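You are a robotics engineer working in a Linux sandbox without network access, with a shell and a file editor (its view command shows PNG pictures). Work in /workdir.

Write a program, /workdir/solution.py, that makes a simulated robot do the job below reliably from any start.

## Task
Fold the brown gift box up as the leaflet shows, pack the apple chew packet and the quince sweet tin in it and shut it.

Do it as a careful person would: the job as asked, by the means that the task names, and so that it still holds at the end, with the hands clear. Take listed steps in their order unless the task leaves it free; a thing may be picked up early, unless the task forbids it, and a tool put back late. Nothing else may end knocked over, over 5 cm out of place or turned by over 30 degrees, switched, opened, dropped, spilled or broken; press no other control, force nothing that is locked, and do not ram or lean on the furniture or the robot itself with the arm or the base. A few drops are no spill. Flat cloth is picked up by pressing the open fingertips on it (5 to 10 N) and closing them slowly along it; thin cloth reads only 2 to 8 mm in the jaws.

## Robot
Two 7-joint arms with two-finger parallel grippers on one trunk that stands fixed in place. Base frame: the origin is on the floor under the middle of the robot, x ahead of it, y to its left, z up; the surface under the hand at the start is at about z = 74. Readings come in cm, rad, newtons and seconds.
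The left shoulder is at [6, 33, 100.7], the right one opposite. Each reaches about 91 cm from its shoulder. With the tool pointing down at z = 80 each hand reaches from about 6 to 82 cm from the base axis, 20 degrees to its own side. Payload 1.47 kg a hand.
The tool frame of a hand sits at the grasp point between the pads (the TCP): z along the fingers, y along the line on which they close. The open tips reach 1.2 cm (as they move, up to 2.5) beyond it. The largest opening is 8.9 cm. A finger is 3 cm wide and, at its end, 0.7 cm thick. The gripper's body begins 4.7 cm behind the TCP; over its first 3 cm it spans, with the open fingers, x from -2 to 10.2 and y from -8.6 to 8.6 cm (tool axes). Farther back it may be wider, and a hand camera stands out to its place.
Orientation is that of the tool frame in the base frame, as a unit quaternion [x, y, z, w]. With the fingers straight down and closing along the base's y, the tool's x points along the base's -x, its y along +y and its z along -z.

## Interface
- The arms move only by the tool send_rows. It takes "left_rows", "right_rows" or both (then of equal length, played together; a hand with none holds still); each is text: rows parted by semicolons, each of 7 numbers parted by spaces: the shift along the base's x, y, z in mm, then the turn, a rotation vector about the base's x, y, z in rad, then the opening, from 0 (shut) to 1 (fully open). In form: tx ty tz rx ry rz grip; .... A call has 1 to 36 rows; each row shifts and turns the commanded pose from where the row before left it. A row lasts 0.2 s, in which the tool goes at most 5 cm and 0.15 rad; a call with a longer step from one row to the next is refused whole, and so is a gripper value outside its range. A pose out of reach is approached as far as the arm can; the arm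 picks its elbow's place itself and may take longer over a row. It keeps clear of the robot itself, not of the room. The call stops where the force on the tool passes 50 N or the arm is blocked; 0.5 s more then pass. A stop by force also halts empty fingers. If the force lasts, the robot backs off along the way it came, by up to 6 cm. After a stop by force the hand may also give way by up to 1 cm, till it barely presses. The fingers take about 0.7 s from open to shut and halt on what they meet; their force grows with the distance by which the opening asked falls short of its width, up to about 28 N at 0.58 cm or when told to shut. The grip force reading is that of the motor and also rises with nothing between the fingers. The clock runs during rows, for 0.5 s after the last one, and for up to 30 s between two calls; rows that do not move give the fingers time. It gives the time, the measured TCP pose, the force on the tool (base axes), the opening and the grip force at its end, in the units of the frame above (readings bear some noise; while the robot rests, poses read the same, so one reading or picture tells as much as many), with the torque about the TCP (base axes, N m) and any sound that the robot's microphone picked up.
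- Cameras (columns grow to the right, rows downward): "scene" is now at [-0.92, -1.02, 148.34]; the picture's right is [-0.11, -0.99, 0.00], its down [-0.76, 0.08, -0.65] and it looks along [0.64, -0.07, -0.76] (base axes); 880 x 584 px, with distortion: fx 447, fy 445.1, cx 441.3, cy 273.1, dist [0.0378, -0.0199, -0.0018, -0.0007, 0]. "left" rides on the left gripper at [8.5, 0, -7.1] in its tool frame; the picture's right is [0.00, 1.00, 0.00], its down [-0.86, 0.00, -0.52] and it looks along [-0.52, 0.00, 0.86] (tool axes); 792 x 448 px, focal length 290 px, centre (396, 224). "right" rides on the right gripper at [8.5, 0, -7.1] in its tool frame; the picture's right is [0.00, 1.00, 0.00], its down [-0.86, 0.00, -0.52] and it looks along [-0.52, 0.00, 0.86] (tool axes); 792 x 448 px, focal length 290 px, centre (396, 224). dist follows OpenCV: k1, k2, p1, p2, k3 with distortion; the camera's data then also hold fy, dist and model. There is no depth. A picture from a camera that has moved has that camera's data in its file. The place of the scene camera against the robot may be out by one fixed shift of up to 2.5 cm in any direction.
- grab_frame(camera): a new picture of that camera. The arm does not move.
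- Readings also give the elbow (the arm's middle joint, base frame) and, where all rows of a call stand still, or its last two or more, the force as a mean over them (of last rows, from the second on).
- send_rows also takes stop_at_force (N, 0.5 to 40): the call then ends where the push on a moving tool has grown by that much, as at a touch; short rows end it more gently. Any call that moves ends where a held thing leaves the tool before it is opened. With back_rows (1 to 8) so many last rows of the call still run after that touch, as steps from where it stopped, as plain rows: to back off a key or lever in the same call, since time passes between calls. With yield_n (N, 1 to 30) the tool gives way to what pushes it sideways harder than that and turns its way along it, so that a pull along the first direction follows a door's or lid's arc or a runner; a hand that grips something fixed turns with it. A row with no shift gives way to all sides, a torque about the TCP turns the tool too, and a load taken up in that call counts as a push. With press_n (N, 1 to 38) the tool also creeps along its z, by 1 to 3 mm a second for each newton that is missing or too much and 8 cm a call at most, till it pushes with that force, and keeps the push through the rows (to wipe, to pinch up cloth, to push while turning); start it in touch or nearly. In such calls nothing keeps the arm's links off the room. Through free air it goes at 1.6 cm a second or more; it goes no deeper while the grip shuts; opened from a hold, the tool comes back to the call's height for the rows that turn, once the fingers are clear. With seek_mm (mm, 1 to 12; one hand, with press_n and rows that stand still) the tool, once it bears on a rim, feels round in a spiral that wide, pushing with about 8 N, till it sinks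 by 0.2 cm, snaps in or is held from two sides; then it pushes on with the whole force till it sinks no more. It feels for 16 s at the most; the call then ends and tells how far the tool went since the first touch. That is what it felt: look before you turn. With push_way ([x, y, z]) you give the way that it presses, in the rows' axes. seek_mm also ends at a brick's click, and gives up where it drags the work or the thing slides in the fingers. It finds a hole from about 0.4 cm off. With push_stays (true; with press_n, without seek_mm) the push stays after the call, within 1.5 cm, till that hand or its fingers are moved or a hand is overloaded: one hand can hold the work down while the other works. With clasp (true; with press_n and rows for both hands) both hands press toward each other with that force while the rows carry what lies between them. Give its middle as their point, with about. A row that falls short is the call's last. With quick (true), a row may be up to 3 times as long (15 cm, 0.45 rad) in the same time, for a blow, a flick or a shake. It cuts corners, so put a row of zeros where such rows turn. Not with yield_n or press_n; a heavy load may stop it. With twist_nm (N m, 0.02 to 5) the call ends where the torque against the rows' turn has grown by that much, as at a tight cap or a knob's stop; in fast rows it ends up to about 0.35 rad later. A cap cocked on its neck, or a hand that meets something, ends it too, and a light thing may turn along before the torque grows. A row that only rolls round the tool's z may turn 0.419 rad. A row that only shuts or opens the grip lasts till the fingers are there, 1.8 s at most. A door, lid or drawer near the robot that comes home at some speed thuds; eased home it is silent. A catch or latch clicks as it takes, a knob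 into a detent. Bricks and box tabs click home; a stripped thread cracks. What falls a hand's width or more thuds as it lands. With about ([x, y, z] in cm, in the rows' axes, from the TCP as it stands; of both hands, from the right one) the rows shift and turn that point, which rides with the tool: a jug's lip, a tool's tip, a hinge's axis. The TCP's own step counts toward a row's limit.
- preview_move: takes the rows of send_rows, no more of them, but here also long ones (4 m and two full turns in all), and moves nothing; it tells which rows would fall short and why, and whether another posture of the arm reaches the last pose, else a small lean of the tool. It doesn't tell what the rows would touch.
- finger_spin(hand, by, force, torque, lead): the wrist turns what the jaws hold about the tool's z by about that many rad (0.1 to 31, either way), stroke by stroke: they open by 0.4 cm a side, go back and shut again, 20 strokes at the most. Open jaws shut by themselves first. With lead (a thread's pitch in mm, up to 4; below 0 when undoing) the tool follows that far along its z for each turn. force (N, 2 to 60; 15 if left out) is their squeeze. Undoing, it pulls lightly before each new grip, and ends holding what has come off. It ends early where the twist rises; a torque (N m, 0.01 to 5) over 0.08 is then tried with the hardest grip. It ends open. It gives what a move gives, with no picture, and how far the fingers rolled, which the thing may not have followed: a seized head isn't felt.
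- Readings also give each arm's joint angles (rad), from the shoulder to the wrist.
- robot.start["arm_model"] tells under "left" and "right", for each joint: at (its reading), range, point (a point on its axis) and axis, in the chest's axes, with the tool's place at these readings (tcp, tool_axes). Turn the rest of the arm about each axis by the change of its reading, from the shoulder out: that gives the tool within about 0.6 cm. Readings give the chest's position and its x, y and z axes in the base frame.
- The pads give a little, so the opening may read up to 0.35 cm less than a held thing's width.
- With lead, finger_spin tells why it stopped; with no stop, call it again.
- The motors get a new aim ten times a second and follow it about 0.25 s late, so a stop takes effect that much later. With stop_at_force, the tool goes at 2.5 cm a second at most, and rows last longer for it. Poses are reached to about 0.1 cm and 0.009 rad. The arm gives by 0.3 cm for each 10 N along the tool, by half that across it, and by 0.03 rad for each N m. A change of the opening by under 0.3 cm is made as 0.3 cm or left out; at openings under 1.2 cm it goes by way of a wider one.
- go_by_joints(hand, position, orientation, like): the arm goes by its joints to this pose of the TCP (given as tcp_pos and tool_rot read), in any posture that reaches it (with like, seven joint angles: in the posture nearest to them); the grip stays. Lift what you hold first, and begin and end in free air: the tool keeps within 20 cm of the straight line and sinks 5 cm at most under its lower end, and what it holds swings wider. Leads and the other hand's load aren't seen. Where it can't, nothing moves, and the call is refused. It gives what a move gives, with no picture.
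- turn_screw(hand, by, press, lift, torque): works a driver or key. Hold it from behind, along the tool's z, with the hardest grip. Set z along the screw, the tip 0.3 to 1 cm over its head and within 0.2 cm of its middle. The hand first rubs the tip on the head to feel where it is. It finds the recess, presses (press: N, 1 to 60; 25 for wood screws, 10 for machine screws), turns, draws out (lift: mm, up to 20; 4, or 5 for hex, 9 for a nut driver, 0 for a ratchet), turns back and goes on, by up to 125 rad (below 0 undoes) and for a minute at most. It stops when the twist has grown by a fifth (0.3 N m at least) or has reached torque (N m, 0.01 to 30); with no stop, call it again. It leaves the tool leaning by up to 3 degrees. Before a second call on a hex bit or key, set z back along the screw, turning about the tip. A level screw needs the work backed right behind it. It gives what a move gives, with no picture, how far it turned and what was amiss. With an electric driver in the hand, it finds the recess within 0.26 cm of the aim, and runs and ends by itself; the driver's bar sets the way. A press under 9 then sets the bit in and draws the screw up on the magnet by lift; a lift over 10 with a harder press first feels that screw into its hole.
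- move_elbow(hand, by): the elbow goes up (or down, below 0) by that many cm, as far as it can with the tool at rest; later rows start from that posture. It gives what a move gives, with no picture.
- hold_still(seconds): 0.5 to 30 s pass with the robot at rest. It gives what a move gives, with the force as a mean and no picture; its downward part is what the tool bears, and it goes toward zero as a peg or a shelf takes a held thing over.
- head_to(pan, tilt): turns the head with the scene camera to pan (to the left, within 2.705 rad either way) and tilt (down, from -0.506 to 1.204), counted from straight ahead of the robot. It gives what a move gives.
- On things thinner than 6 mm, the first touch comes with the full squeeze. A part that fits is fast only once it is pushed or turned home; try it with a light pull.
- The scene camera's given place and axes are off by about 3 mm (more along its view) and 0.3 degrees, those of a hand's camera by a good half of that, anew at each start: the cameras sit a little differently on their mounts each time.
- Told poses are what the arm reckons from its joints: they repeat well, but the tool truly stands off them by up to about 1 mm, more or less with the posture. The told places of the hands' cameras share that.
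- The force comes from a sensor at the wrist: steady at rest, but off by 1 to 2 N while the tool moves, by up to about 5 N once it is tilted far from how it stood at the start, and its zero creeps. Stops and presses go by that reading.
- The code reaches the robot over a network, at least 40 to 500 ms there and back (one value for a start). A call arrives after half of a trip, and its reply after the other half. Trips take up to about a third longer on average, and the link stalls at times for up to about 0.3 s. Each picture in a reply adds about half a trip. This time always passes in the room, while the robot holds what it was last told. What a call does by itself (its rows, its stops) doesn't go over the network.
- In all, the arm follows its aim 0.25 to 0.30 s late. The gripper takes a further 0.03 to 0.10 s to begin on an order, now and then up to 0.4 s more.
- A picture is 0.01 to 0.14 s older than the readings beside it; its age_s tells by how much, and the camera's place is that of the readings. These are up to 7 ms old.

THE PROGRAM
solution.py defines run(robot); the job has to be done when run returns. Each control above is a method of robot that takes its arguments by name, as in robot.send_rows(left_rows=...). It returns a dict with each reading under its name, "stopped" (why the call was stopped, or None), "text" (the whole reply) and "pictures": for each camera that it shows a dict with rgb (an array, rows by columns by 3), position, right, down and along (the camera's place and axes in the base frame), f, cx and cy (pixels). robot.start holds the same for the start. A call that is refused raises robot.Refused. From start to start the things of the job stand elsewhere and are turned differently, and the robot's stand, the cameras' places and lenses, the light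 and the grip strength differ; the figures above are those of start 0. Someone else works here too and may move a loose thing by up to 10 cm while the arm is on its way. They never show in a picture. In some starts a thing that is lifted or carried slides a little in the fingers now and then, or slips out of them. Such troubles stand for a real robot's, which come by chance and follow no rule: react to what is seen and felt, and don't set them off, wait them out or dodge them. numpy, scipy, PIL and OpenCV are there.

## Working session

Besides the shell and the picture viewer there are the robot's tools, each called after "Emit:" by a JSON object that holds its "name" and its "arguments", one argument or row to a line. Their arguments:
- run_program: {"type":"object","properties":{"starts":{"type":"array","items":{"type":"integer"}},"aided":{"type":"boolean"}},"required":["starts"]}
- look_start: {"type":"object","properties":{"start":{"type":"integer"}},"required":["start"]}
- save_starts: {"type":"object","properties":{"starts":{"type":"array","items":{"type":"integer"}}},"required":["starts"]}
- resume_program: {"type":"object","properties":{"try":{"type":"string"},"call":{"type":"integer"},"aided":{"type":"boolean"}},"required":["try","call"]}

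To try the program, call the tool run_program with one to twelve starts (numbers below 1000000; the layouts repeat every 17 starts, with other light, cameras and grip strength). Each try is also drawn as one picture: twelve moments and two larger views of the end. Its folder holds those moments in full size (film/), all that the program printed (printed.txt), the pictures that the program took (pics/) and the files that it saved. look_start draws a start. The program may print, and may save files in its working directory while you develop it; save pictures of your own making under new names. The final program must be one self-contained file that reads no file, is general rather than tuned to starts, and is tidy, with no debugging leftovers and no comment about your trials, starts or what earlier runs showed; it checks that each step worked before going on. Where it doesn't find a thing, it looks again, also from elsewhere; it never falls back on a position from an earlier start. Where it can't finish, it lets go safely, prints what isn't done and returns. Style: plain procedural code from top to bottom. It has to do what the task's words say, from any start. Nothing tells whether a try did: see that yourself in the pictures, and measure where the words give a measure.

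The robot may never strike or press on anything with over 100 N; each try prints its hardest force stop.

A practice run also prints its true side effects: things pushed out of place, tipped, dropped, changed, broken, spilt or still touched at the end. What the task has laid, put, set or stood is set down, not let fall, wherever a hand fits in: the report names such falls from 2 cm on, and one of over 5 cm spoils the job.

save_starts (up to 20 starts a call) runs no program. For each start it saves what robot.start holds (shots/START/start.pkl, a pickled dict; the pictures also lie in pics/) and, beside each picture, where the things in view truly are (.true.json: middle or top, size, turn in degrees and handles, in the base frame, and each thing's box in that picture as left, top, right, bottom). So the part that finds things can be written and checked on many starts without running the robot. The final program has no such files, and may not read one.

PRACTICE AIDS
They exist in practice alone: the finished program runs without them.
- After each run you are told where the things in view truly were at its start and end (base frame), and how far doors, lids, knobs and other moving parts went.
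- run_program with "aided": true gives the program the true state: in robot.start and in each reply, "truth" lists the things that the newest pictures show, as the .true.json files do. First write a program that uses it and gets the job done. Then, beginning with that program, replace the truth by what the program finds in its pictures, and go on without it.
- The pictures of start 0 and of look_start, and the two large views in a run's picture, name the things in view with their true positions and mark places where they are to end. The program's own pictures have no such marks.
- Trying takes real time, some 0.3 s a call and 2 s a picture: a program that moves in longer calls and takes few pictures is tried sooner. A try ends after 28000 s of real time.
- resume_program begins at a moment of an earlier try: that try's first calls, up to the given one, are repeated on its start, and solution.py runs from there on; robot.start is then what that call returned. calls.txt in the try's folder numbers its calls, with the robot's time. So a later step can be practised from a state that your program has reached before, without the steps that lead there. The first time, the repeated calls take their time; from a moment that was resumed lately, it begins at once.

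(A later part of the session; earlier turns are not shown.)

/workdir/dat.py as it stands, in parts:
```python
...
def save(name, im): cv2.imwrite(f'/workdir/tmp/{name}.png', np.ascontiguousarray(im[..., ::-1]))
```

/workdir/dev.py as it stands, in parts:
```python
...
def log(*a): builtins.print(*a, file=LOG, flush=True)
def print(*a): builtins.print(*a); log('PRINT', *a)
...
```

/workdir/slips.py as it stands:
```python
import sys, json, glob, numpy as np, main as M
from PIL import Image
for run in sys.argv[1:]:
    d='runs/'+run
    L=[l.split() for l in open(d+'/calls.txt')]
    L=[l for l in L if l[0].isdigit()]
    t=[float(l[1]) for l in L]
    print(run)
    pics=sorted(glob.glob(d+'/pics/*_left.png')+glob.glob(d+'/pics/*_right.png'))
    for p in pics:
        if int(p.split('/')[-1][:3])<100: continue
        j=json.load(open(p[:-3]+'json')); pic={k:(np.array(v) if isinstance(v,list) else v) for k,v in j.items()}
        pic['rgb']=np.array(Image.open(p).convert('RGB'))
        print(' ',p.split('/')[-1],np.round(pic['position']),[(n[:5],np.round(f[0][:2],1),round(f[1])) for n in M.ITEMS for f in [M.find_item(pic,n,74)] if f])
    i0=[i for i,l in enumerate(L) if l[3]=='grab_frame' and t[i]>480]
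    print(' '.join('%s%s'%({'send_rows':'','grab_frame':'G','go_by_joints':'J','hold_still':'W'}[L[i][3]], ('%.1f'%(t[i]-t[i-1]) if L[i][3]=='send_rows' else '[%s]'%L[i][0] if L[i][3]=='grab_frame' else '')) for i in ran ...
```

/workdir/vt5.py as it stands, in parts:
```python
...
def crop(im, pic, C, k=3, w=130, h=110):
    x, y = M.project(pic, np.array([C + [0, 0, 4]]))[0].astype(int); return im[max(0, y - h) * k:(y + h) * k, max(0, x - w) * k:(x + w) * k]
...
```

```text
truly, at the end (base frame, cm): brown gift box middle [54.1, -1.2, 74.1], turned -89.0 degrees; apple chew packet middle [54.7, -0.9, 75.2], turned 91.0 degrees; brown gift box inside top [54.5, -1.2, 74.3], turned -89.0 degrees; quince sweet tin middle [54.5, -1.1, 77.0], turned -89.0 degrees; brown gift box right wall top middle [54.2, -9.7, 80.3], turned to 88.5 degrees (shut 90.0, open 0.0); brown gift box right front ear middle [51.1, -9.8, 77.1], turned to 89.5 degrees (shut 90.0, open 0.0); brown gift box left wall top middle [54.0, 7.3, 80.2], turned to 93.0 degrees (shut 90.0, open 0.0); brown gift box right outer wall middle [54.2, -10.1, 77.2], turned to 89.5 degrees (shut 90.0, open 0.0); brown gift box right inner wall middle [54.2, -9.4, 77.3], turned to 90.8 degrees (shut 90.0, open 0.0); brown gift box right lid wing middle [54.3, -8.6, 77.8], turned to 98.9 degrees (shut 90.0, open 0.0); brown gift box left front ear middle [50.9, 7.3, 77.1], turned to 89.5 degrees (shut 90.0, open 0.0); brown gift box left outer wall middle [54.0, 7.6, 77.2], turned to 89.6 degrees (shut 90.0, open 0.0); brown gift box left inner wall middle [54.0, 6.9, 77.2], turned to 86.3 degrees (shut 90.0, open 0.0); brown gift box left lid wing middle [54.1, 6.1, 77.8], turned to 99.7 degrees (shut 90.0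, open 0.0); brown gift box left back ear middle [56.9, 7.3, 77.0], turned to 89.5 degrees (shut 90.0, open 0.0); brown gift box lid middle [54.1, -1.2, 80.0], turned to 91.3 degrees (shut 90.0, open 0.0)
truly, parts that move: brown gift box right outer wall turns from 90 (shut) to 0 (open) degrees: -0 at the start, -0 to 90.5 on the way, 89.5 at the end; brown gift box right wall top turns from 90 (shut) to 0 (open) degrees: 0 at the start, -0.2 to 94.9 on the way, 88.5 at the end; brown gift box right front ear turns from 90 (shut) to 0 (open) degrees: -0 at the start, -0 to 140.1 on the way, 89.5 at the end; brown gift box right inner wall turns from 90 (shut) to 0 (open) degrees: 0 at the start, 0 to 120.8 on the way, 90.8 at the end; brown gift box right back ear turns from 90 (shut) to 0 (open) degrees: 0 at the start, -15.2 to 139.9 on the way, 89.5 at the end; brown gift box front wall turns from 90 (shut) to 0 (open) degrees: 0 at the start, 0 to 127.4 on the way, 89.3 at the end; brown gift box back wall turns from 90 (shut) to 0 (open) degrees: -0 at the start, -0.4 to 143.4 on the way, 91.1 at the end; brown gift box right lid wing turns from 90 (shut) to 0 (open) degrees: 0 at the start, 0 to 168.3 on the way, 98.9 at the end
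The box is folded, packed and shut.

start 410: the program ran to its end; ended at 695 s after 315 calls; force stops 0; side effects: none; picture: runs/039_start410/film.png
truly, at the start (base frame, cm): brown gift box middle [58.3, 7.6, 74.1], turned -71.0 degrees; apple chew packet middle [73.6, -29.5, 74.9], turned 94.0 degrees; brown gift box inside top [58.7, 7.8, 74.3], turned -71.0 degrees; quince sweet tin middle [74.1, 39.3, 74.9], turned -118.0 degrees
truly, at the end (base frame, cm): brown gift box middle [53.5, -1.2, 74.1], turned -90.0 degrees; apple chew packet middle [54.2, -1.1, 75.2], turned 90.0 degrees; brown gift box inside top [53.9, -1.2, 74.3], turned -90.0 degrees; quince sweet tin middle [54.2, -1.2, 77.0], turned -90.0 degrees; brown gift box right wall top middle [53.5, -9.8, 80.3], turned to 88.1 degrees (shut 90.0, open 0.0); brown gift box right front ear middle [50.4, -9.7, 77.1], turned to 89.5 degrees (shut 90.0, open 0.0); brown gift box left wall top middle [53.6, 7.3, 80.2], turned to 92.9 degrees (shut 90.0, open 0.0); brown gift box right outer wall middle [53.5, -10.1, 77.2], turned to 89.5 degrees (shut 90.0, open 0.0); brown gift box right inner wall middle [53.5, -9.4, 77.3], turned to 91.2 degrees (shut 90.0, open 0.0); brown gift box right lid wing middle [53.6, -8.6, 77.8], turned to 98.6 degrees (shut 90.0, open 0.0); brown gift box left front ear middle [50.5, 7.3, 77.1], turned to 89.5 degrees (shut 90.0, open 0.0); brown gift box left outer wall middle [53.6, 7.6, 77.2], turned to 89.6 degrees (shut 90.0, open 0.0); brown gift box left inner wall middle [53.6, 6.9, 77.2], turned to 86.4 degrees (shut 90.0, open 0.0); brown gift box left lid wing middle [53.7, 6.1, 77.8], turned to 99.4 degrees (shut 90.0, open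 0.0); brown gift box left back ear middle [56.6, 7.3, 77.0], turned to 89.5 degrees (shut 90.0, open 0.0); brown gift box lid middle [53.6, -1.2, 80.0], turned to 91.5 degrees (shut 90.0, open 0.0)
truly, parts that move: brown gift box right front ear turns from 90 (shut) to 0 (open) degrees: -0 at the start, -0 to 139.7 on the way, 89.5 at the end; brown gift box right inner wall turns from 90 (shut) to 0 (open) degrees: 0 at the start, 0 to 120.2 on the way, 91.2 at the end; brown gift box right wall top turns from 90 (shut) to 0 (open) degrees: 0 at the start, -0.2 to 93.9 on the way, 88.1 at the end; brown gift box right outer wall turns from 90 (shut) to 0 (open) degrees: -0 at the start, -0 to 90.5 on the way, 89.5 at the end; brown gift box front wall turns from 90 (shut) to 0 (open) degrees: 0 at the start, 0 to 127.9 on the way, 89.4 at the end; brown gift box right back ear turns from 90 (shut) to 0 (open) degrees: 0 at the start, -14.2 to 142.5 on the way, 89.5 at the end; brown gift box back wall turns from 90 (shut) to 0 (open) degrees: -0 at the start, -0.3 to 143 on the way, 91 at the end; brown gift box left front ear turns from 90 (shut) to 0 (open) degrees: -0 at the start, -0 to 140.3 on the way, 89.5 at the end
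The box is folded, packed and shut.

start 411: the program ran to its end; ended at 805 s after 316 calls; force stops 0; side effects: none; picture: runs/039_start411/film.png
truly, at the start (base frame, cm): brown gift box middle [58.5, 4.5, 74.1], turned -94.0 degrees; apple chew packet middle [74.2, -37.3, 74.9], turned -94.0 degrees; brown gift box inside top [58.9, 4.4, 74.3], turned -94.0 degrees; quince sweet tin middle [68.0, 39.0, 74.9], turned -49.0 degrees; brown gift box right front ear middle [49.5, -5.8, 74.1], turned to -0.0 degrees (shut 90.0, open 0.0); brown gift box right inner wall middle [57.2, -14.1, 74.1], turned to 0.0 degrees (shut 90.0, open 0.0); brown gift box right wall top middle [57.5, -10.8, 74.1], turned to 0.0 degrees (shut 90.0, open 0.0); brown gift box right outer wall middle [57.7, -7.4, 74.1], turned to -0.0 degrees (shut 90.0, open 0.0); brown gift box front wall middle [50.1, 5.1, 74.1], turned to 0.0 degrees (shut 90.0, open 0.0); brown gift box right back ear middle [66.1, -7.0, 74.1], turned to 0.0 degrees (shut 90.0, open 0.0); brown gift box back wall middle [67.0, 3.9, 74.1], turned to -0.0 degrees (shut 90.0, open 0.0); brown gift box left front ear middle [51.0, 15.9, 74.1], turned to -0.0 degrees (shut 90.0, open 0.0); brown gift box right lid wing middle [74.6, -6.6, 74.1], turned to 0.0 degrees (shut 90.0, open 0.0)
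truly, at the end (base frame, cm): brown gift box middle [53.8, -0.5, 74.1], turned -90.0 degrees; apple chew packet middle [54.3, -0.6, 75.2], turned -90.0 degrees; brown gift box inside top [54.2, -0.5, 74.3], turned -90.0 degrees; quince sweet tin middle [54.1, -0.4, 77.0], turned -90.0 degrees; brown gift box right wall top middle [53.8, -9.0, 80.3], turned to 88.7 degrees (shut 90.0, open 0.0); brown gift box left wall top middle [53.9, 8.0, 80.2], turned to 92.9 degrees (shut 90.0, open 0.0); brown gift box right front ear middle [50.7, -9.0, 77.1], turned to 89.5 degrees (shut 90.0, open 0.0); brown gift box right outer wall middle [53.8, -9.4, 77.2], turned to 89.5 degrees (shut 90.0, open 0.0); brown gift box right inner wall middle [53.8, -8.6, 77.3], turned to 90.6 degrees (shut 90.0, open 0.0); brown gift box left front ear middle [50.8, 8.0, 77.1], turned to 89.5 degrees (shut 90.0, open 0.0); brown gift box right lid wing middle [53.9, -7.9, 77.8], turned to 98.8 degrees (shut 90.0, open 0.0); brown gift box left outer wall middle [53.9, 8.4, 77.2], turned to 89.6 degrees (shut 90.0, open 0.0); brown gift box left inner wall middle [53.9, 7.6, 77.2], turned to 86.4 degrees (shut 90.0, open 0.0); brown gift box left lid wing middle [54.0, 6.9, 77.8], turned to 98.0 degrees (shut 90.0, open 0.0); brown gift box left back ear middle [56.8, 8.0, 77.0], turned to 89.5 degrees (shut 90.0, open 0.0); brown gift box lid middle [53.9, -0.5, 80.0], turned to 91.3 degrees (shut 90.0, open 0.0)
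truly, parts that move: brown gift box right front ear turns from 90 (shut) to 0 (open) degrees: -0 at the start, -0 to 141.5 on the way, 89.5 at the end; brown gift box right inner wall turns from 90 (shut) to 0 (open) degrees: 0 at the start, 0 to 118.7 on the way, 90.6 at the end; brown gift box right wall top turns from 90 (shut) to 0 (open) degrees: 0 at the start, -0.2 to 94 on the way, 88.7 at the end; brown gift box right outer wall turns from 90 (shut) to 0 (open) degrees: -0 at the start, -0 to 90.5 on the way, 89.5 at the end; brown gift box front wall turns from 90 (shut) to 0 (open) degrees: 0 at the start, 0 to 127.2 on the way, 89.3 at the end; brown gift box right back ear turns from 90 (shut) to 0 (open) degrees: 0 at the start, -16.1 to 141.9 on the way, 89.5 at the end; brown gift box back wall turns from 90 (shut) to 0 (open) degrees: -0 at the start, -0.4 to 143.5 on the way, 91.1 at the end; brown gift box left front ear turns from 90 (shut) to 0 (open) degrees: -0 at the start, -0 to 142.4 on the way, 89.5 at the end
The box is folded, packed and shut.

start 412: the program ran to its end; ended at 728 s after 318 calls; force stops 0; side effects: none; picture: runs/039_start412/film.png
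truly, at the start (base frame, cm): brown gift box middle [53.0, -3.3, 74.1], turned -86.0 degrees; apple chew packet middle [68.3, -38.6, 74.9], turned -50.0 degrees; brown gift box inside top [53.4, -3.3, 74.3], turned -86.0 degrees; quince sweet tin middle [67.9, 26.2, 74.9], turned -172.0 degrees
truly, at the end (base frame, cm): brown gift box middle [53.6, -1.0, 74.1], turned -89.0 degrees; apple chew packet middle [54.0, -0.8, 75.2], turned -88.0 degrees; brown gift box inside top [54.0, -0.9, 74.3], turned -89.0 degrees; quince sweet tin middle [54.0, -0.8, 77.0], turned 91.0 degrees; brown gift box right wall top middle [53.8, -9.5, 80.3], turned to 87.4 degrees (shut 90.0, open 0.0); brown gift box left wall top middle [53.4, 7.6, 80.2], turned to 93.0 degrees (shut 90.0, open 0.0); brown gift box right front ear middle [50.7, -9.5, 77.1], turned to 89.5 degrees (shut 90.0, open 0.0); brown gift box right outer wall middle [53.8, -9.8, 77.2], turned to 89.5 degrees (shut 90.0, open 0.0); brown gift box right inner wall middle [53.8, -9.1, 77.3], turned to 91.9 degrees (shut 90.0, open 0.0); brown gift box right lid wing middle [53.9, -8.5, 77.8], turned to 95.0 degrees (shut 90.0, open 0.0); brown gift box left outer wall middle [53.4, 7.9, 77.2], turned to 89.6 degrees (shut 90.0, open 0.0); brown gift box left front ear middle [50.3, 7.5, 77.1], turned to 89.5 degrees (shut 90.0, open 0.0); brown gift box left inner wall middle [53.4, 7.2, 77.2], turned to 86.3 degrees (shut 90.0, open 0.0); brown gift box left lid wing middle [53.5, 6.5, 77.8], turned to 97.5 degrees (shut 90.0, open 0.0); brown gift box left back ear middle [56.4, 7.6, 77.0], turned to 89.5 degrees (shut 90.0, open 0.0); brown gift box lid middle [53.6, -1.0, 80.0], turned to 91.3 degrees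 (shut 90.0, open 0.0)
truly, parts that move: brown gift box right outer wall turns from 90 (shut) to 0 (open) degrees: -0 at the start, -0 to 90.6 on the way, 89.5 at the end; brown gift box right wall top turns from 90 (shut) to 0 (open) degrees: 0 at the start, -0.2 to 88.6 on the way, 87.4 at the end; brown gift box right front ear turns from 90 (shut) to 0 (open) degrees: -0 at the start, -0 to 139.1 on the way, 89.5 at the end; brown gift box right inner wall turns from 90 (shut) to 0 (open) degrees: 0 at the start, 0 to 120.7 on the way, 91.9 at the end; brown gift box right back ear turns from 90 (shut) to 0 (open) degrees: 0 at the start, -16.1 to 138.9 on the way, 89.5 at the end; brown gift box front wall turns from 90 (shut) to 0 (open) degrees: 0 at the start, 0 to 127.1 on the way, 89.2 at the end; brown gift box back wall turns from 90 (shut) to 0 (open) degrees: -0 at the start, -0.3 to 143.5 on the way, 91.1 at the end; brown gift box right lid wing turns from 90 (shut) to 0 (open) degrees: 0 at the start, 0 to 162.2 on the way, 95 at the end
The box is folded, packed and shut.
```

```bash
cd /workdir && cp solution.py good_039.py && python slips.py 039_start402 | tail -30; ls runs/039_start404 runs/039_start404/pics | head -70
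```

```text
039_start402
  275_right.png [ 60. -33. 104.] [('apple', array([ 69.1, -40.2]), 124)]
  277_right.png [ 61. -34.  93.] [('apple', array([ 69.5, -40.4]), 124)]
  280_right.png [ 63. -34.  84.] [('apple', array([ 69.5, -40.4]), 124)]
  291_right.png [ 60. -33. 104.] [('apple', array([ 64.8, -34.6]), 114)]
  293_right.png [ 58. -28.  93.] [('apple', array([ 65.1, -34.9]), 114)]
  296_right.png [ 60. -28.  84.] [('apple', array([ 65.1, -34.9]), 114)]
  308_right.png [51.  9. 95.] [('apple', array([54.4, -0.1]), 91)]
  314_left.png [ 60.  33. 104.] [('quinc', array([65.5, 28.7]), 171)]
  316_left.png [72. 26. 93.] [('quinc', array([65.5, 28.7]), 171)]
  319_left.png [74. 26. 84.] [('quinc', array([65.5, 28.7]), 170)]
  331_left.png [51. -9. 95.] [('quinc', array([54.5,  0.8]), 92)]
1.6 3.8 J G[211] 4.0 4.5 W 3.4 G[216] 4.9 1.9 J 2.8 1.3 1.8 3.9 W 2.5 1.2 2.2 2.3 J 0.8 0.8 1.5 1.8 1.2 W 1.0 1.4 1.4 3.6 J G[241] G[242] 5.8 G[244] 4.9 G[246] 1.6 3.8 G[249] 1.3 1.0 1.0 1.7 1.7 1.4 1.4 J G[258] 5.7 G[260] 4.3 G[262] 1.1 2.9 G[265] 1.2 1.0 1.0 1.9 G[270] 5.3 3.6 1.2 1.0 1.2 1.1 G[277] 1.5 2.1 J G[281] 5.8 G[283] 2.0 G[285] 0.9 3.0 G[288] 1.2 1.2 1.0 3.0 G[293] 5.4 2.8 2.2 1.0 1.2 1.0 G[300] 1.5 2.2 J G[304] 7.9
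runs/039_start404:
calls.txt
film
film.png
pics
printed.txt
solution.py

runs/039_start404/pics:
000_left.json
000_left.png
000_right.json
000_right.png
000_scene.json
000_scene.png
005_left.json
005_left.png
006_right.json
006_right.png
012_right.json
012_right.png
013_scene.json
013_scene.png
016_right.json
016_right.png
017_scene.json
017_scene.png
019_scene.json
019_scene.png
022_scene.json
022_scene.png
025_scene.json
025_scene.png
054_scene.json
054_scene.png
055_scene.json
055_scene.png
059_scene.json
059_scene.png
078_scene.json
078_scene.png
079_scene.json
079_scene.png
081_scene.json
081_scene.png
097_scene.json
097_scene.png
099_scene.json
099_scene.png
108_scene.json
108_scene.png
122_scene.json
122_scene.png
133_scene.json
133_scene.png
146_scene.json
146_scene.png
155_scene.json
155_scene.png
157_scene.json
157_scene.png
247_scene.json
247_scene.png
249_scene.json
249_scene.png
253_scene.json
253_scene.png
261_scene.json
261_scene.png
263_scene.json
```

View /workdir/runs/039_start404/film.png

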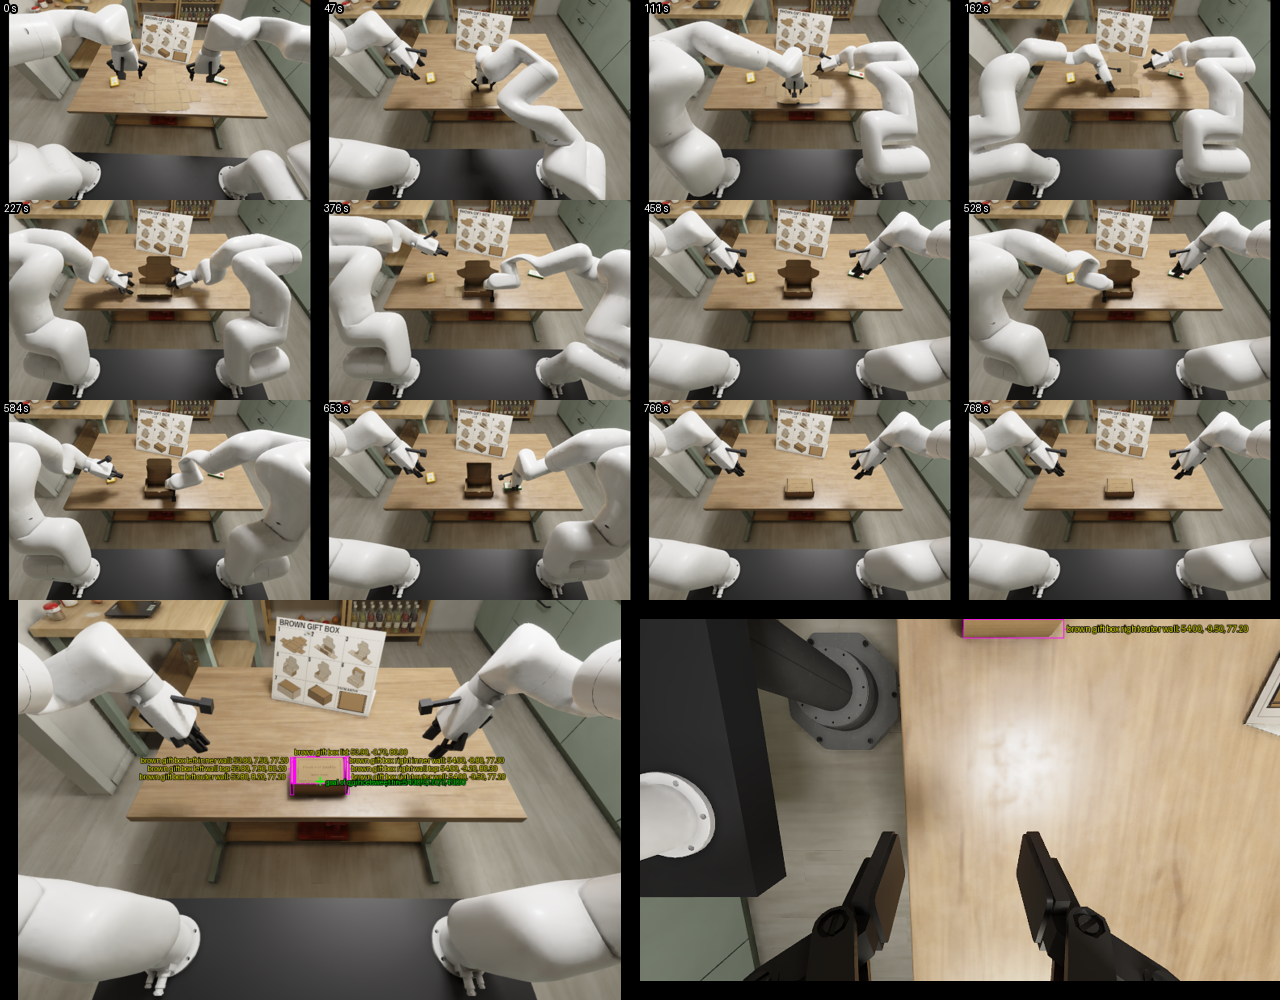

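```bash
cd /workdir && head -c 600 runs/039_start404/calls.txt; echo; sed -n 196,275p runs/039_start404/calls.txt | cut -c1-170
```

```text
1 1.1 s head_to
2 5.8 s go_by_joints
3 10.2 s go_by_joints
4 10.3 s grab_frame
5 10.4 s grab_frame
6 23.5 s send_rows
7 25.7 s go_by_joints
8 30.5 s send_rows
9 30.5 s grab_frame
10 30.6 s grab_frame
11 38.2 s send_rows
12 38.3 s grab_frame
13 38.4 s grab_frame
14 42.4 s send_rows
15 42.4 s grab_frame
16 45.5 s send_rows
17 46.7 s send_rows
18 46.7 s grab_frame
19 49.9 s send_rows
20 51.6 s send_rows
21 51.7 s grab_frame
22 54.8 s send_rows
23 57.8 s go_by_joints
24 59.1 s send_rows
25 60.3 s send_rows
26 62.5 s send_rows
27 64.5 s send_rows
28 65.9 s send_rows
29 67.3 s send_rows
30 68.8 s se
196 425.6 s send_rows
197 427.9 s send_rows
198 428.9 s send_rows
199 430.0 s send_rows
200 431.2 s send_rows
201 432.4 s send_rows
202 434.9 s hold_still
203 435.9 s send_rows
204 437.0 s send_rows
205 440.6 s hold_still
206 441.5 s send_rows
207 442.9 s send_rows
208 444.4 s send_rows
209 448.0 s send_rows
210 450.2 s go_by_joints
211 451.2 s send_rows
212 452.5 s send_rows
213 456.1 s send_rows
214 458.4 s go_by_joints
215 458.4 s grab_frame
216 464.1 s send_rows
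217 464.2 s grab_frame
218 467.9 s send_rows
219 469.1 s send_rows
220 472.6 s send_rows
221 472.7 s grab_frame
222 476.3 s send_rows
223 479.9 s send_rows
224 480.9 s go_by_joints
225 481.8 s send_rows
226 483.2 s send_rows
227 486.7 s send_rows
228 487.6 s go_by_joints
229 487.7 s grab_frame
230 493.5 s send_rows
231 493.6 s grab_frame
232 497.3 s send_rows
233 498.5 s send_rows
234 502.0 s send_rows
235 502.1 s grab_frame
236 505.8 s send_rows
237 506.9 s send_rows
238 508.2 s send_rows
239 509.0 s send_rows
240 509.9 s send_rows
241 511.1 s send_rows
242 513.1 s send_rows
243 513.9 s send_rows
244 516.5 s hold_still
245 517.0 s send_rows
246 517.8 s send_rows
247 519.3 s send_rows
248 523.0 s send_rows
249 523.9 s go_by_joints
250 524.9 s send_rows
251 526.2 s send_rows
252 527.0 s send_rows
253 528.0 s send_rows
254 528.0 s grab_frame
255 531.9 s send_rows
256 536.3 s send_rows
257 541.9 s hold_still
258 545.2 s send_rows
259 545.3 s grab_frame
260 549.0 s send_rows
261 550.9 s send_rows
262 551.7 s go_by_joints
263 555.3 s send_rows
264 555.3 s grab_frame
265 558.7 s send_rows
266 559.9 s send_rows
267 561.0 s send_rows
268 562.4 s send_rows
269 565.9 s send_rows
270 566.7 s go_by_joints
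271 566.8 s grab_frame
272 570.8 s send_rows
273 575.1 s send_rows
274 580.7 s hold_still
275 584.0 s send_rows
```

```bash
cd /workdir && cat slips.py; ls runs/039_start404/pics | grep png | sed -n 24,50p | tr '\n' ' '; echo; ls runs/039_start401/pics | grep png | sed -n 24,50p | tr '\n' ' '; echo; cat dev.py
```

```text
import sys, json, glob, numpy as np, main as M
from PIL import Image
for run in sys.argv[1:]:
    d='runs/'+run
    L=[l.split() for l in open(d+'/calls.txt')]
    L=[l for l in L if l[0].isdigit()]
    t=[float(l[1]) for l in L]
    print(run)
    pics=sorted(glob.glob(d+'/pics/*_left.png')+glob.glob(d+'/pics/*_right.png'))
    for p in pics:
        if int(p.split('/')[-1][:3])<100: continue
        j=json.load(open(p[:-3]+'json')); pic={k:(np.array(v) if isinstance(v,list) else v) for k,v in j.items()}
        pic['rgb']=np.array(Image.open(p).convert('RGB'))
        print(' ',p.split('/')[-1],np.round(pic['position']),[(n[:5],np.round(f[0][:2],1),round(f[1])) for n in M.ITEMS for f in [M.find_item(pic,n,74)] if f])
    i0=[i for i,l in enumerate(L) if l[3]=='grab_frame' and t[i]>480]
    print(' '.join('%s%s'%({'send_rows':'','grab_frame':'G','go_by_joints':'J','hold_still':'W'}[L[i][3]], ('%.1f'%(t[i]-t[i-1]) if L[i][3]=='send_rows' else '[%s]'%L[i][0] if L[i][3]=='grab_frame' else '')) for i in range(len(L)-120,len(L)-22)))
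146_scene.png 155_scene.png 157_scene.png 247_scene.png 249_scene.png 253_scene.png 261_scene.png 263_scene.png 267_scene.png 286_scene.png 291_scene.png 296_scene.png 303_scene.png 308_scene.png 334_scene.png 335_scene.png 337_right.png 339_right.png 342_right.png 347_scene.png 354_right.png 358_scene.png 360_left.png 362_left.png 365_left.png 370_scene.png 377_left.png 
137_scene.png 150_scene.png 159_scene.png 161_scene.png 234_scene.png 236_scene.png 240_scene.png 258_scene.png 263_scene.png 268_scene.png 275_scene.png 280_scene.png 306_scene.png 307_scene.png 309_right.png 311_right.png 314_right.png 319_scene.png 326_right.png 330_scene.png 332_left.png 334_left.png 337_left.png 342_scene.png 349_left.png 353_scene.png 355_scene.png 


# ---- dev logging
import pickle, inspect, builtins, time, traceback
np.set_printoptions(precision=2, suppress=True, linewidth=200)
LOG = open('log.txt', 'w'); D = {'n': 0, 'calls': 0, 'seen': {}, 'margin': 9}
LIM = np.array([[-3.054, 3.054], [-2.02, 2.06], [-3.054, 3.054], [-0.05, 3.159], [-3.054, 3.054], [-1.658, 3.107], [-3.054, 3.054]])
def log(*a): builtins.print(*a, file=LOG, flush=True)
def print(*a): builtins.print(*a); log('PRINT', *a)
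def truth(r):
    t = r.get('truth', []); return t.get('things', t) if isinstance(t, dict) else t
def short(n): return ''.join(w[0] for w in n.replace('wall', '').replace('lid wing', 'wing').replace('tuck flap', 'P').split())
def tline(T):
    return ' '.join(('%.1f,%.1f,%.0f' % (*a['centre'][:2], a['yaw'] + 90) + (' t%d' % a['tilt'] if a['tilt'] > 1 else '')) if a['name'] == 'brown gift box' else '%s=%.0f' % (short(a['name'][15:]), a['now']) for a in T if a['name'] == 'brown gift box' or 'now' in a and abs(a['now']) > 2.9)
def who():
    return '<'.join(f.function for f in inspect.stack(0)[2:8] if f.function not in ('go', 'call', '_call', 'attempt', 'run', '_run', '<module>', 'step'))[:40]
_call = call
def call(control, **k):
    r = _call(control, **k); D['calls'] += 1
    D['seen'].update({a['name']: a for a in truth(r)})
    h = k.get('hand') or ('left' if 'left_rows' in k else 'right' if 'right_rows' in k else None)
    if h:
        q = np.array(r[h + '_joint angles']); m = np.minimum(q - LIM[:, 0], LIM[:, 1] - q)
        log('. %d %.0fs %s %s p%s F%s w%.2f g%.0f q%s | %s' % (D['calls'], r['clock'], who(), h[0], np.round(r[h + '_tcp_pos'], 1), np.round(r[h + '_force']), r[h + '_width'], r[h + '_grip_force'], q.round(1), tline(truth(r))))
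        if m.min() < .1: log('LIMIT', who(), h, q)
    if r.get('heard'): log('HEARD', D['calls'], r['heard'])
    if r['stopped']: log('STOP', D['calls'], who(), r['stopped'][:70])
    for key in r:
        if 'reach' in key: log('REACH', D['calls'], who(), str(r[key])[:130])
    if control == 'grab_frame':
        D['n'] += 1; p = dict(r['pictures'][k['camera']]); p['rgb'] = cv2.imencode('.png', p['rgb'])[1]
        pickle.dump(dict(pics={k['camera']: p}, truth={a['name']: a for a in truth(r)}, seen=dict(D['seen']), S={n: v for n, v in S.items() if n not in ('robot', 'readings')}, where=who()), open('d%02d.pkl' % D['n'], 'wb'))
    return r
_fit = fit_box
def fit_box(*a):
    f = _fit(*a); D.setdefault('fits', []).append('%.2f,%.2f,%.1f q%.0f' % (*f[0][:2], heading(f[1][:, 0]), f[2])); return f
_locate = locate
def locate(expected=None, camera='scene'):
    b = '%.2f,%.2f,%.1f' % (*S['C'][:2], heading(S['R'][:, 0])); D['fits'] = []
    try: return _locate(expected, camera)
    finally: log('LOC d%d' % D['n'], who(), 'was', b, 'fit', D['fits'][0], 'far', D['fits'][1].split()[1], {short(n): int(S['angles'][n]) for n in expected or {}}, '|', tline(truth(S['readings'])))
_find = find_item
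def find_item(pic, name, level):
    f = _find(pic, name, level); t = D['seen'].get(name)
    log('ITEM d%d' % D['n'], name[:5], f and (f[0], round(f[1])), t and (t['centre'], t['yaw'])); return f
_attempt = attempt
def attempt(what, *a):
    log('STEP', what, 'call', D['calls'], '%.0fs' % S['readings']['clock'])
    pickle.dump({n: v for n, v in S.items() if n not in ('robot', 'readings')}, open('s%d.pkl' % D['calls'], 'wb'))
    ok = _attempt(what, *a)
    if what == 'finding the box' and ok: log('SURVEY', D['fits'], S['C'], heading(S['R'][:, 0]), S['edge'], S['scene error'][1], tline(D['seen'].values()))
    return ok
```

```bash
cd /workdir && python -c "
from PIL import Image
ims=[Image.open('runs/039_start404/pics/%s_scene.png'%k).crop((290,120,590,360)).resize((600,480),Image.LANCZOS) for k in ('247','249','253','261','263','267')]
W=Image.new('RGB',(1800,960))
for i,m in enumerate(ims): W.paste(m,(600*(i%3),480*(i//3)))
W.save('v404.png')"
```

```text
(no output)
```

View /workdir/v404.png

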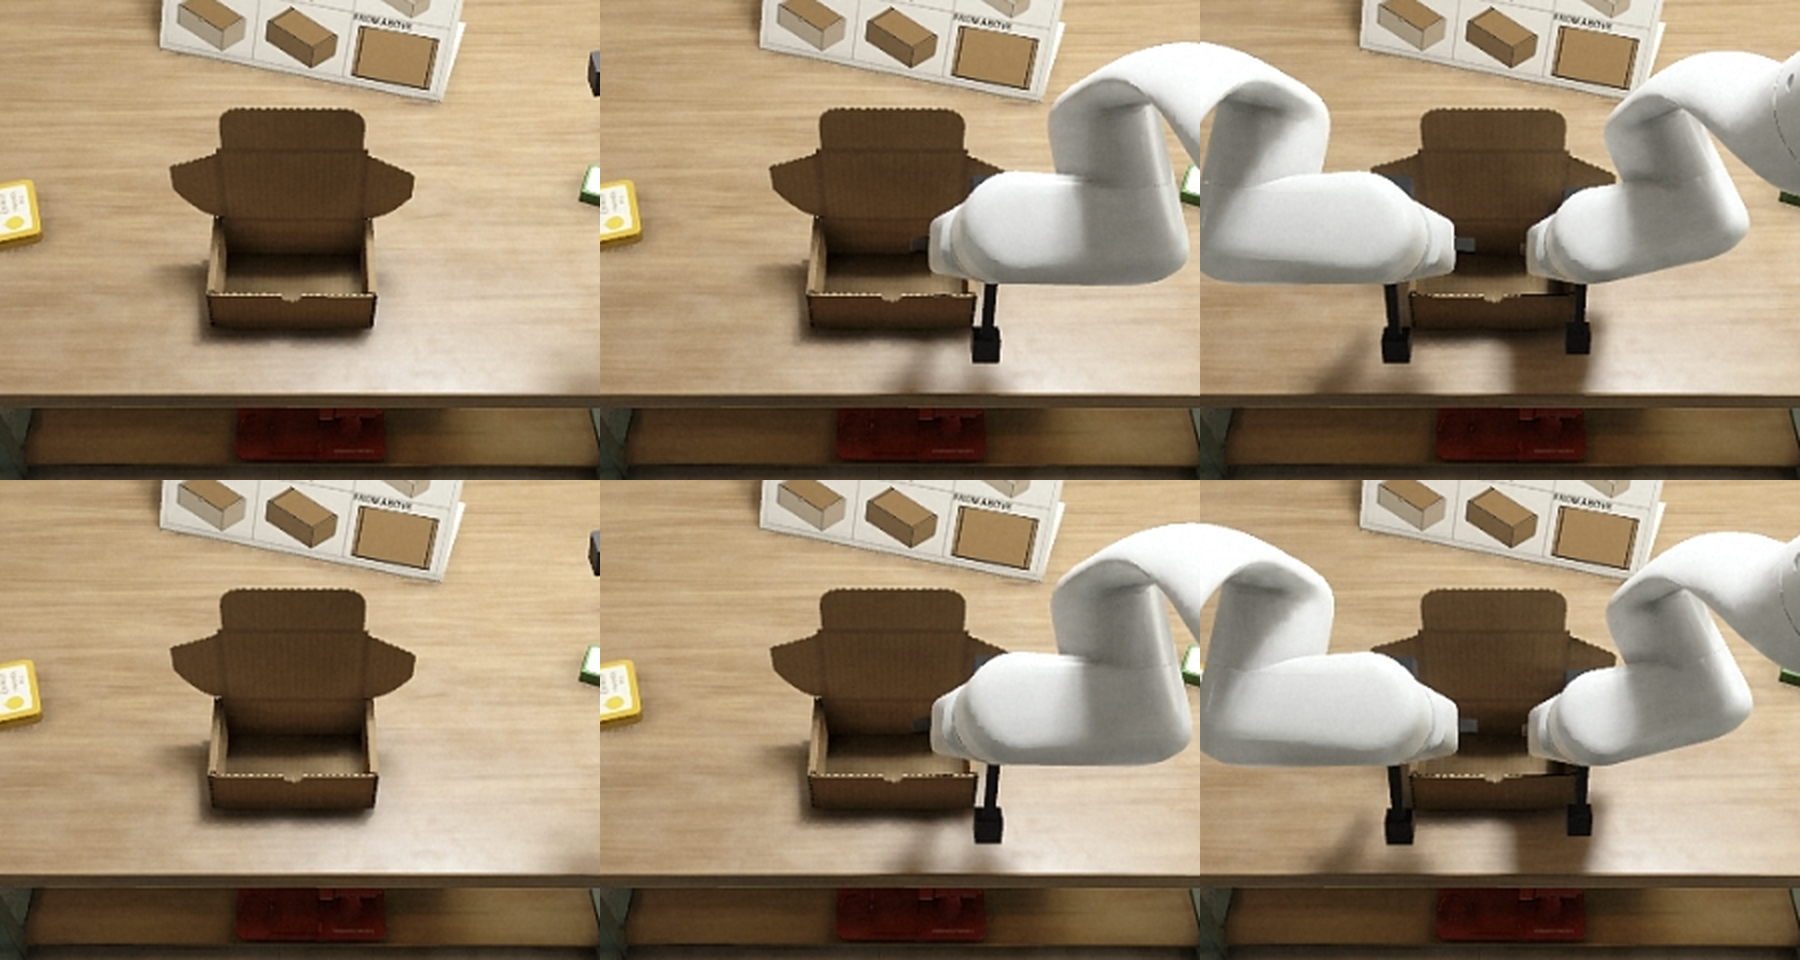

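```bash
cd /workdir && python - <<'E'
import glob,re,collections
q=collections.defaultdict(list)
for f in sorted(glob.glob('runs/031_*/log.txt')+glob.glob('runs/030_*/log.txt')):
    step=None;k=0
    for l in open(f):
        if l.startswith('STEP'): step=l.split(' call')[0][5:];k=0
        if l.startswith('LOC'):
            m=re.search(r' q(-?\d+) far',l); k+=1
            q[(step,l.split()[2])].append(int(m.group(1)))
for k,v in q.items(): print(k,len(v),min(v),int(sum(v)/len(v)))
E
cat main.py dev.py > solution.py
```

```text
('raising the front wall', 'approach<drag_to_edge<raise_front') 13 74 113
('raising the front wall', 'drag_to_edge<raise_front') 38 53 107
('raising the front wall', 'raise_front<_run_code') 12 77 111
('raising the back wall', 'search_box<bring_home') 12 82 116
('raising the back wall', 'approach<raise_back') 12 57 82
('raising the back wall', 'raise_back<_run_code') 12 83 110
('creasing the front wall', 'hold_front<crease_front') 12 89 112
('creasing the front wall', 'approach<hold_front<crease_front') 12 82 104
('creasing the front wall', 'crease_front<_run_code') 12 88 107
('creasing the back wall', 'approach<hold_flat_side<crease_back') 12 85 104
('creasing the back wall', 'crease_back<_run_code') 12 76 94
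('folding the right ears', 'fold_ears<_run_code') 12 97 112
('folding the left ears', 'approach<hold_flat_side<fold_ears') 12 110 125
('folding the left ears', 'fold_ears<_run_code') 12 87 102
('folding the right side wall', 'hold_front<fold_side') 12 112 127
('folding the right side wall', 'approach<hold_front<fold_side') 12 70 91
('folding the right wing', 'fold_wing<_run_code') 24 72 81
('folding the left wing', 'approach<hold_side<fold_wing') 12 46 55
('folding the left wing', 'fold_wing<_run_code') 24 64 75
('folding the tuck flap', 'fold_tuck_flap<_run_code') 12 108 116
('packing the apple chew packet', 'search_box<bring_home') 13 107 116
('packing the apple chew packet', 'set_in_box<pack') 13 110 118
('packing the quince sweet tin', 'search_box<bring_home') 12 106 113
('packing the quince sweet tin', 'set_in_box<pack') 12 108 115
('shutting the lid', 'search_box<bring_home') 12 101 108
('shutting the lid', 'approach<hold_rim<shut_lid') 12 104 110
('shutting the lid', 'shut_lid<_run_code') 12 84 90
('raising the front wall', 'search_box<bring_home') 1 162 162
```

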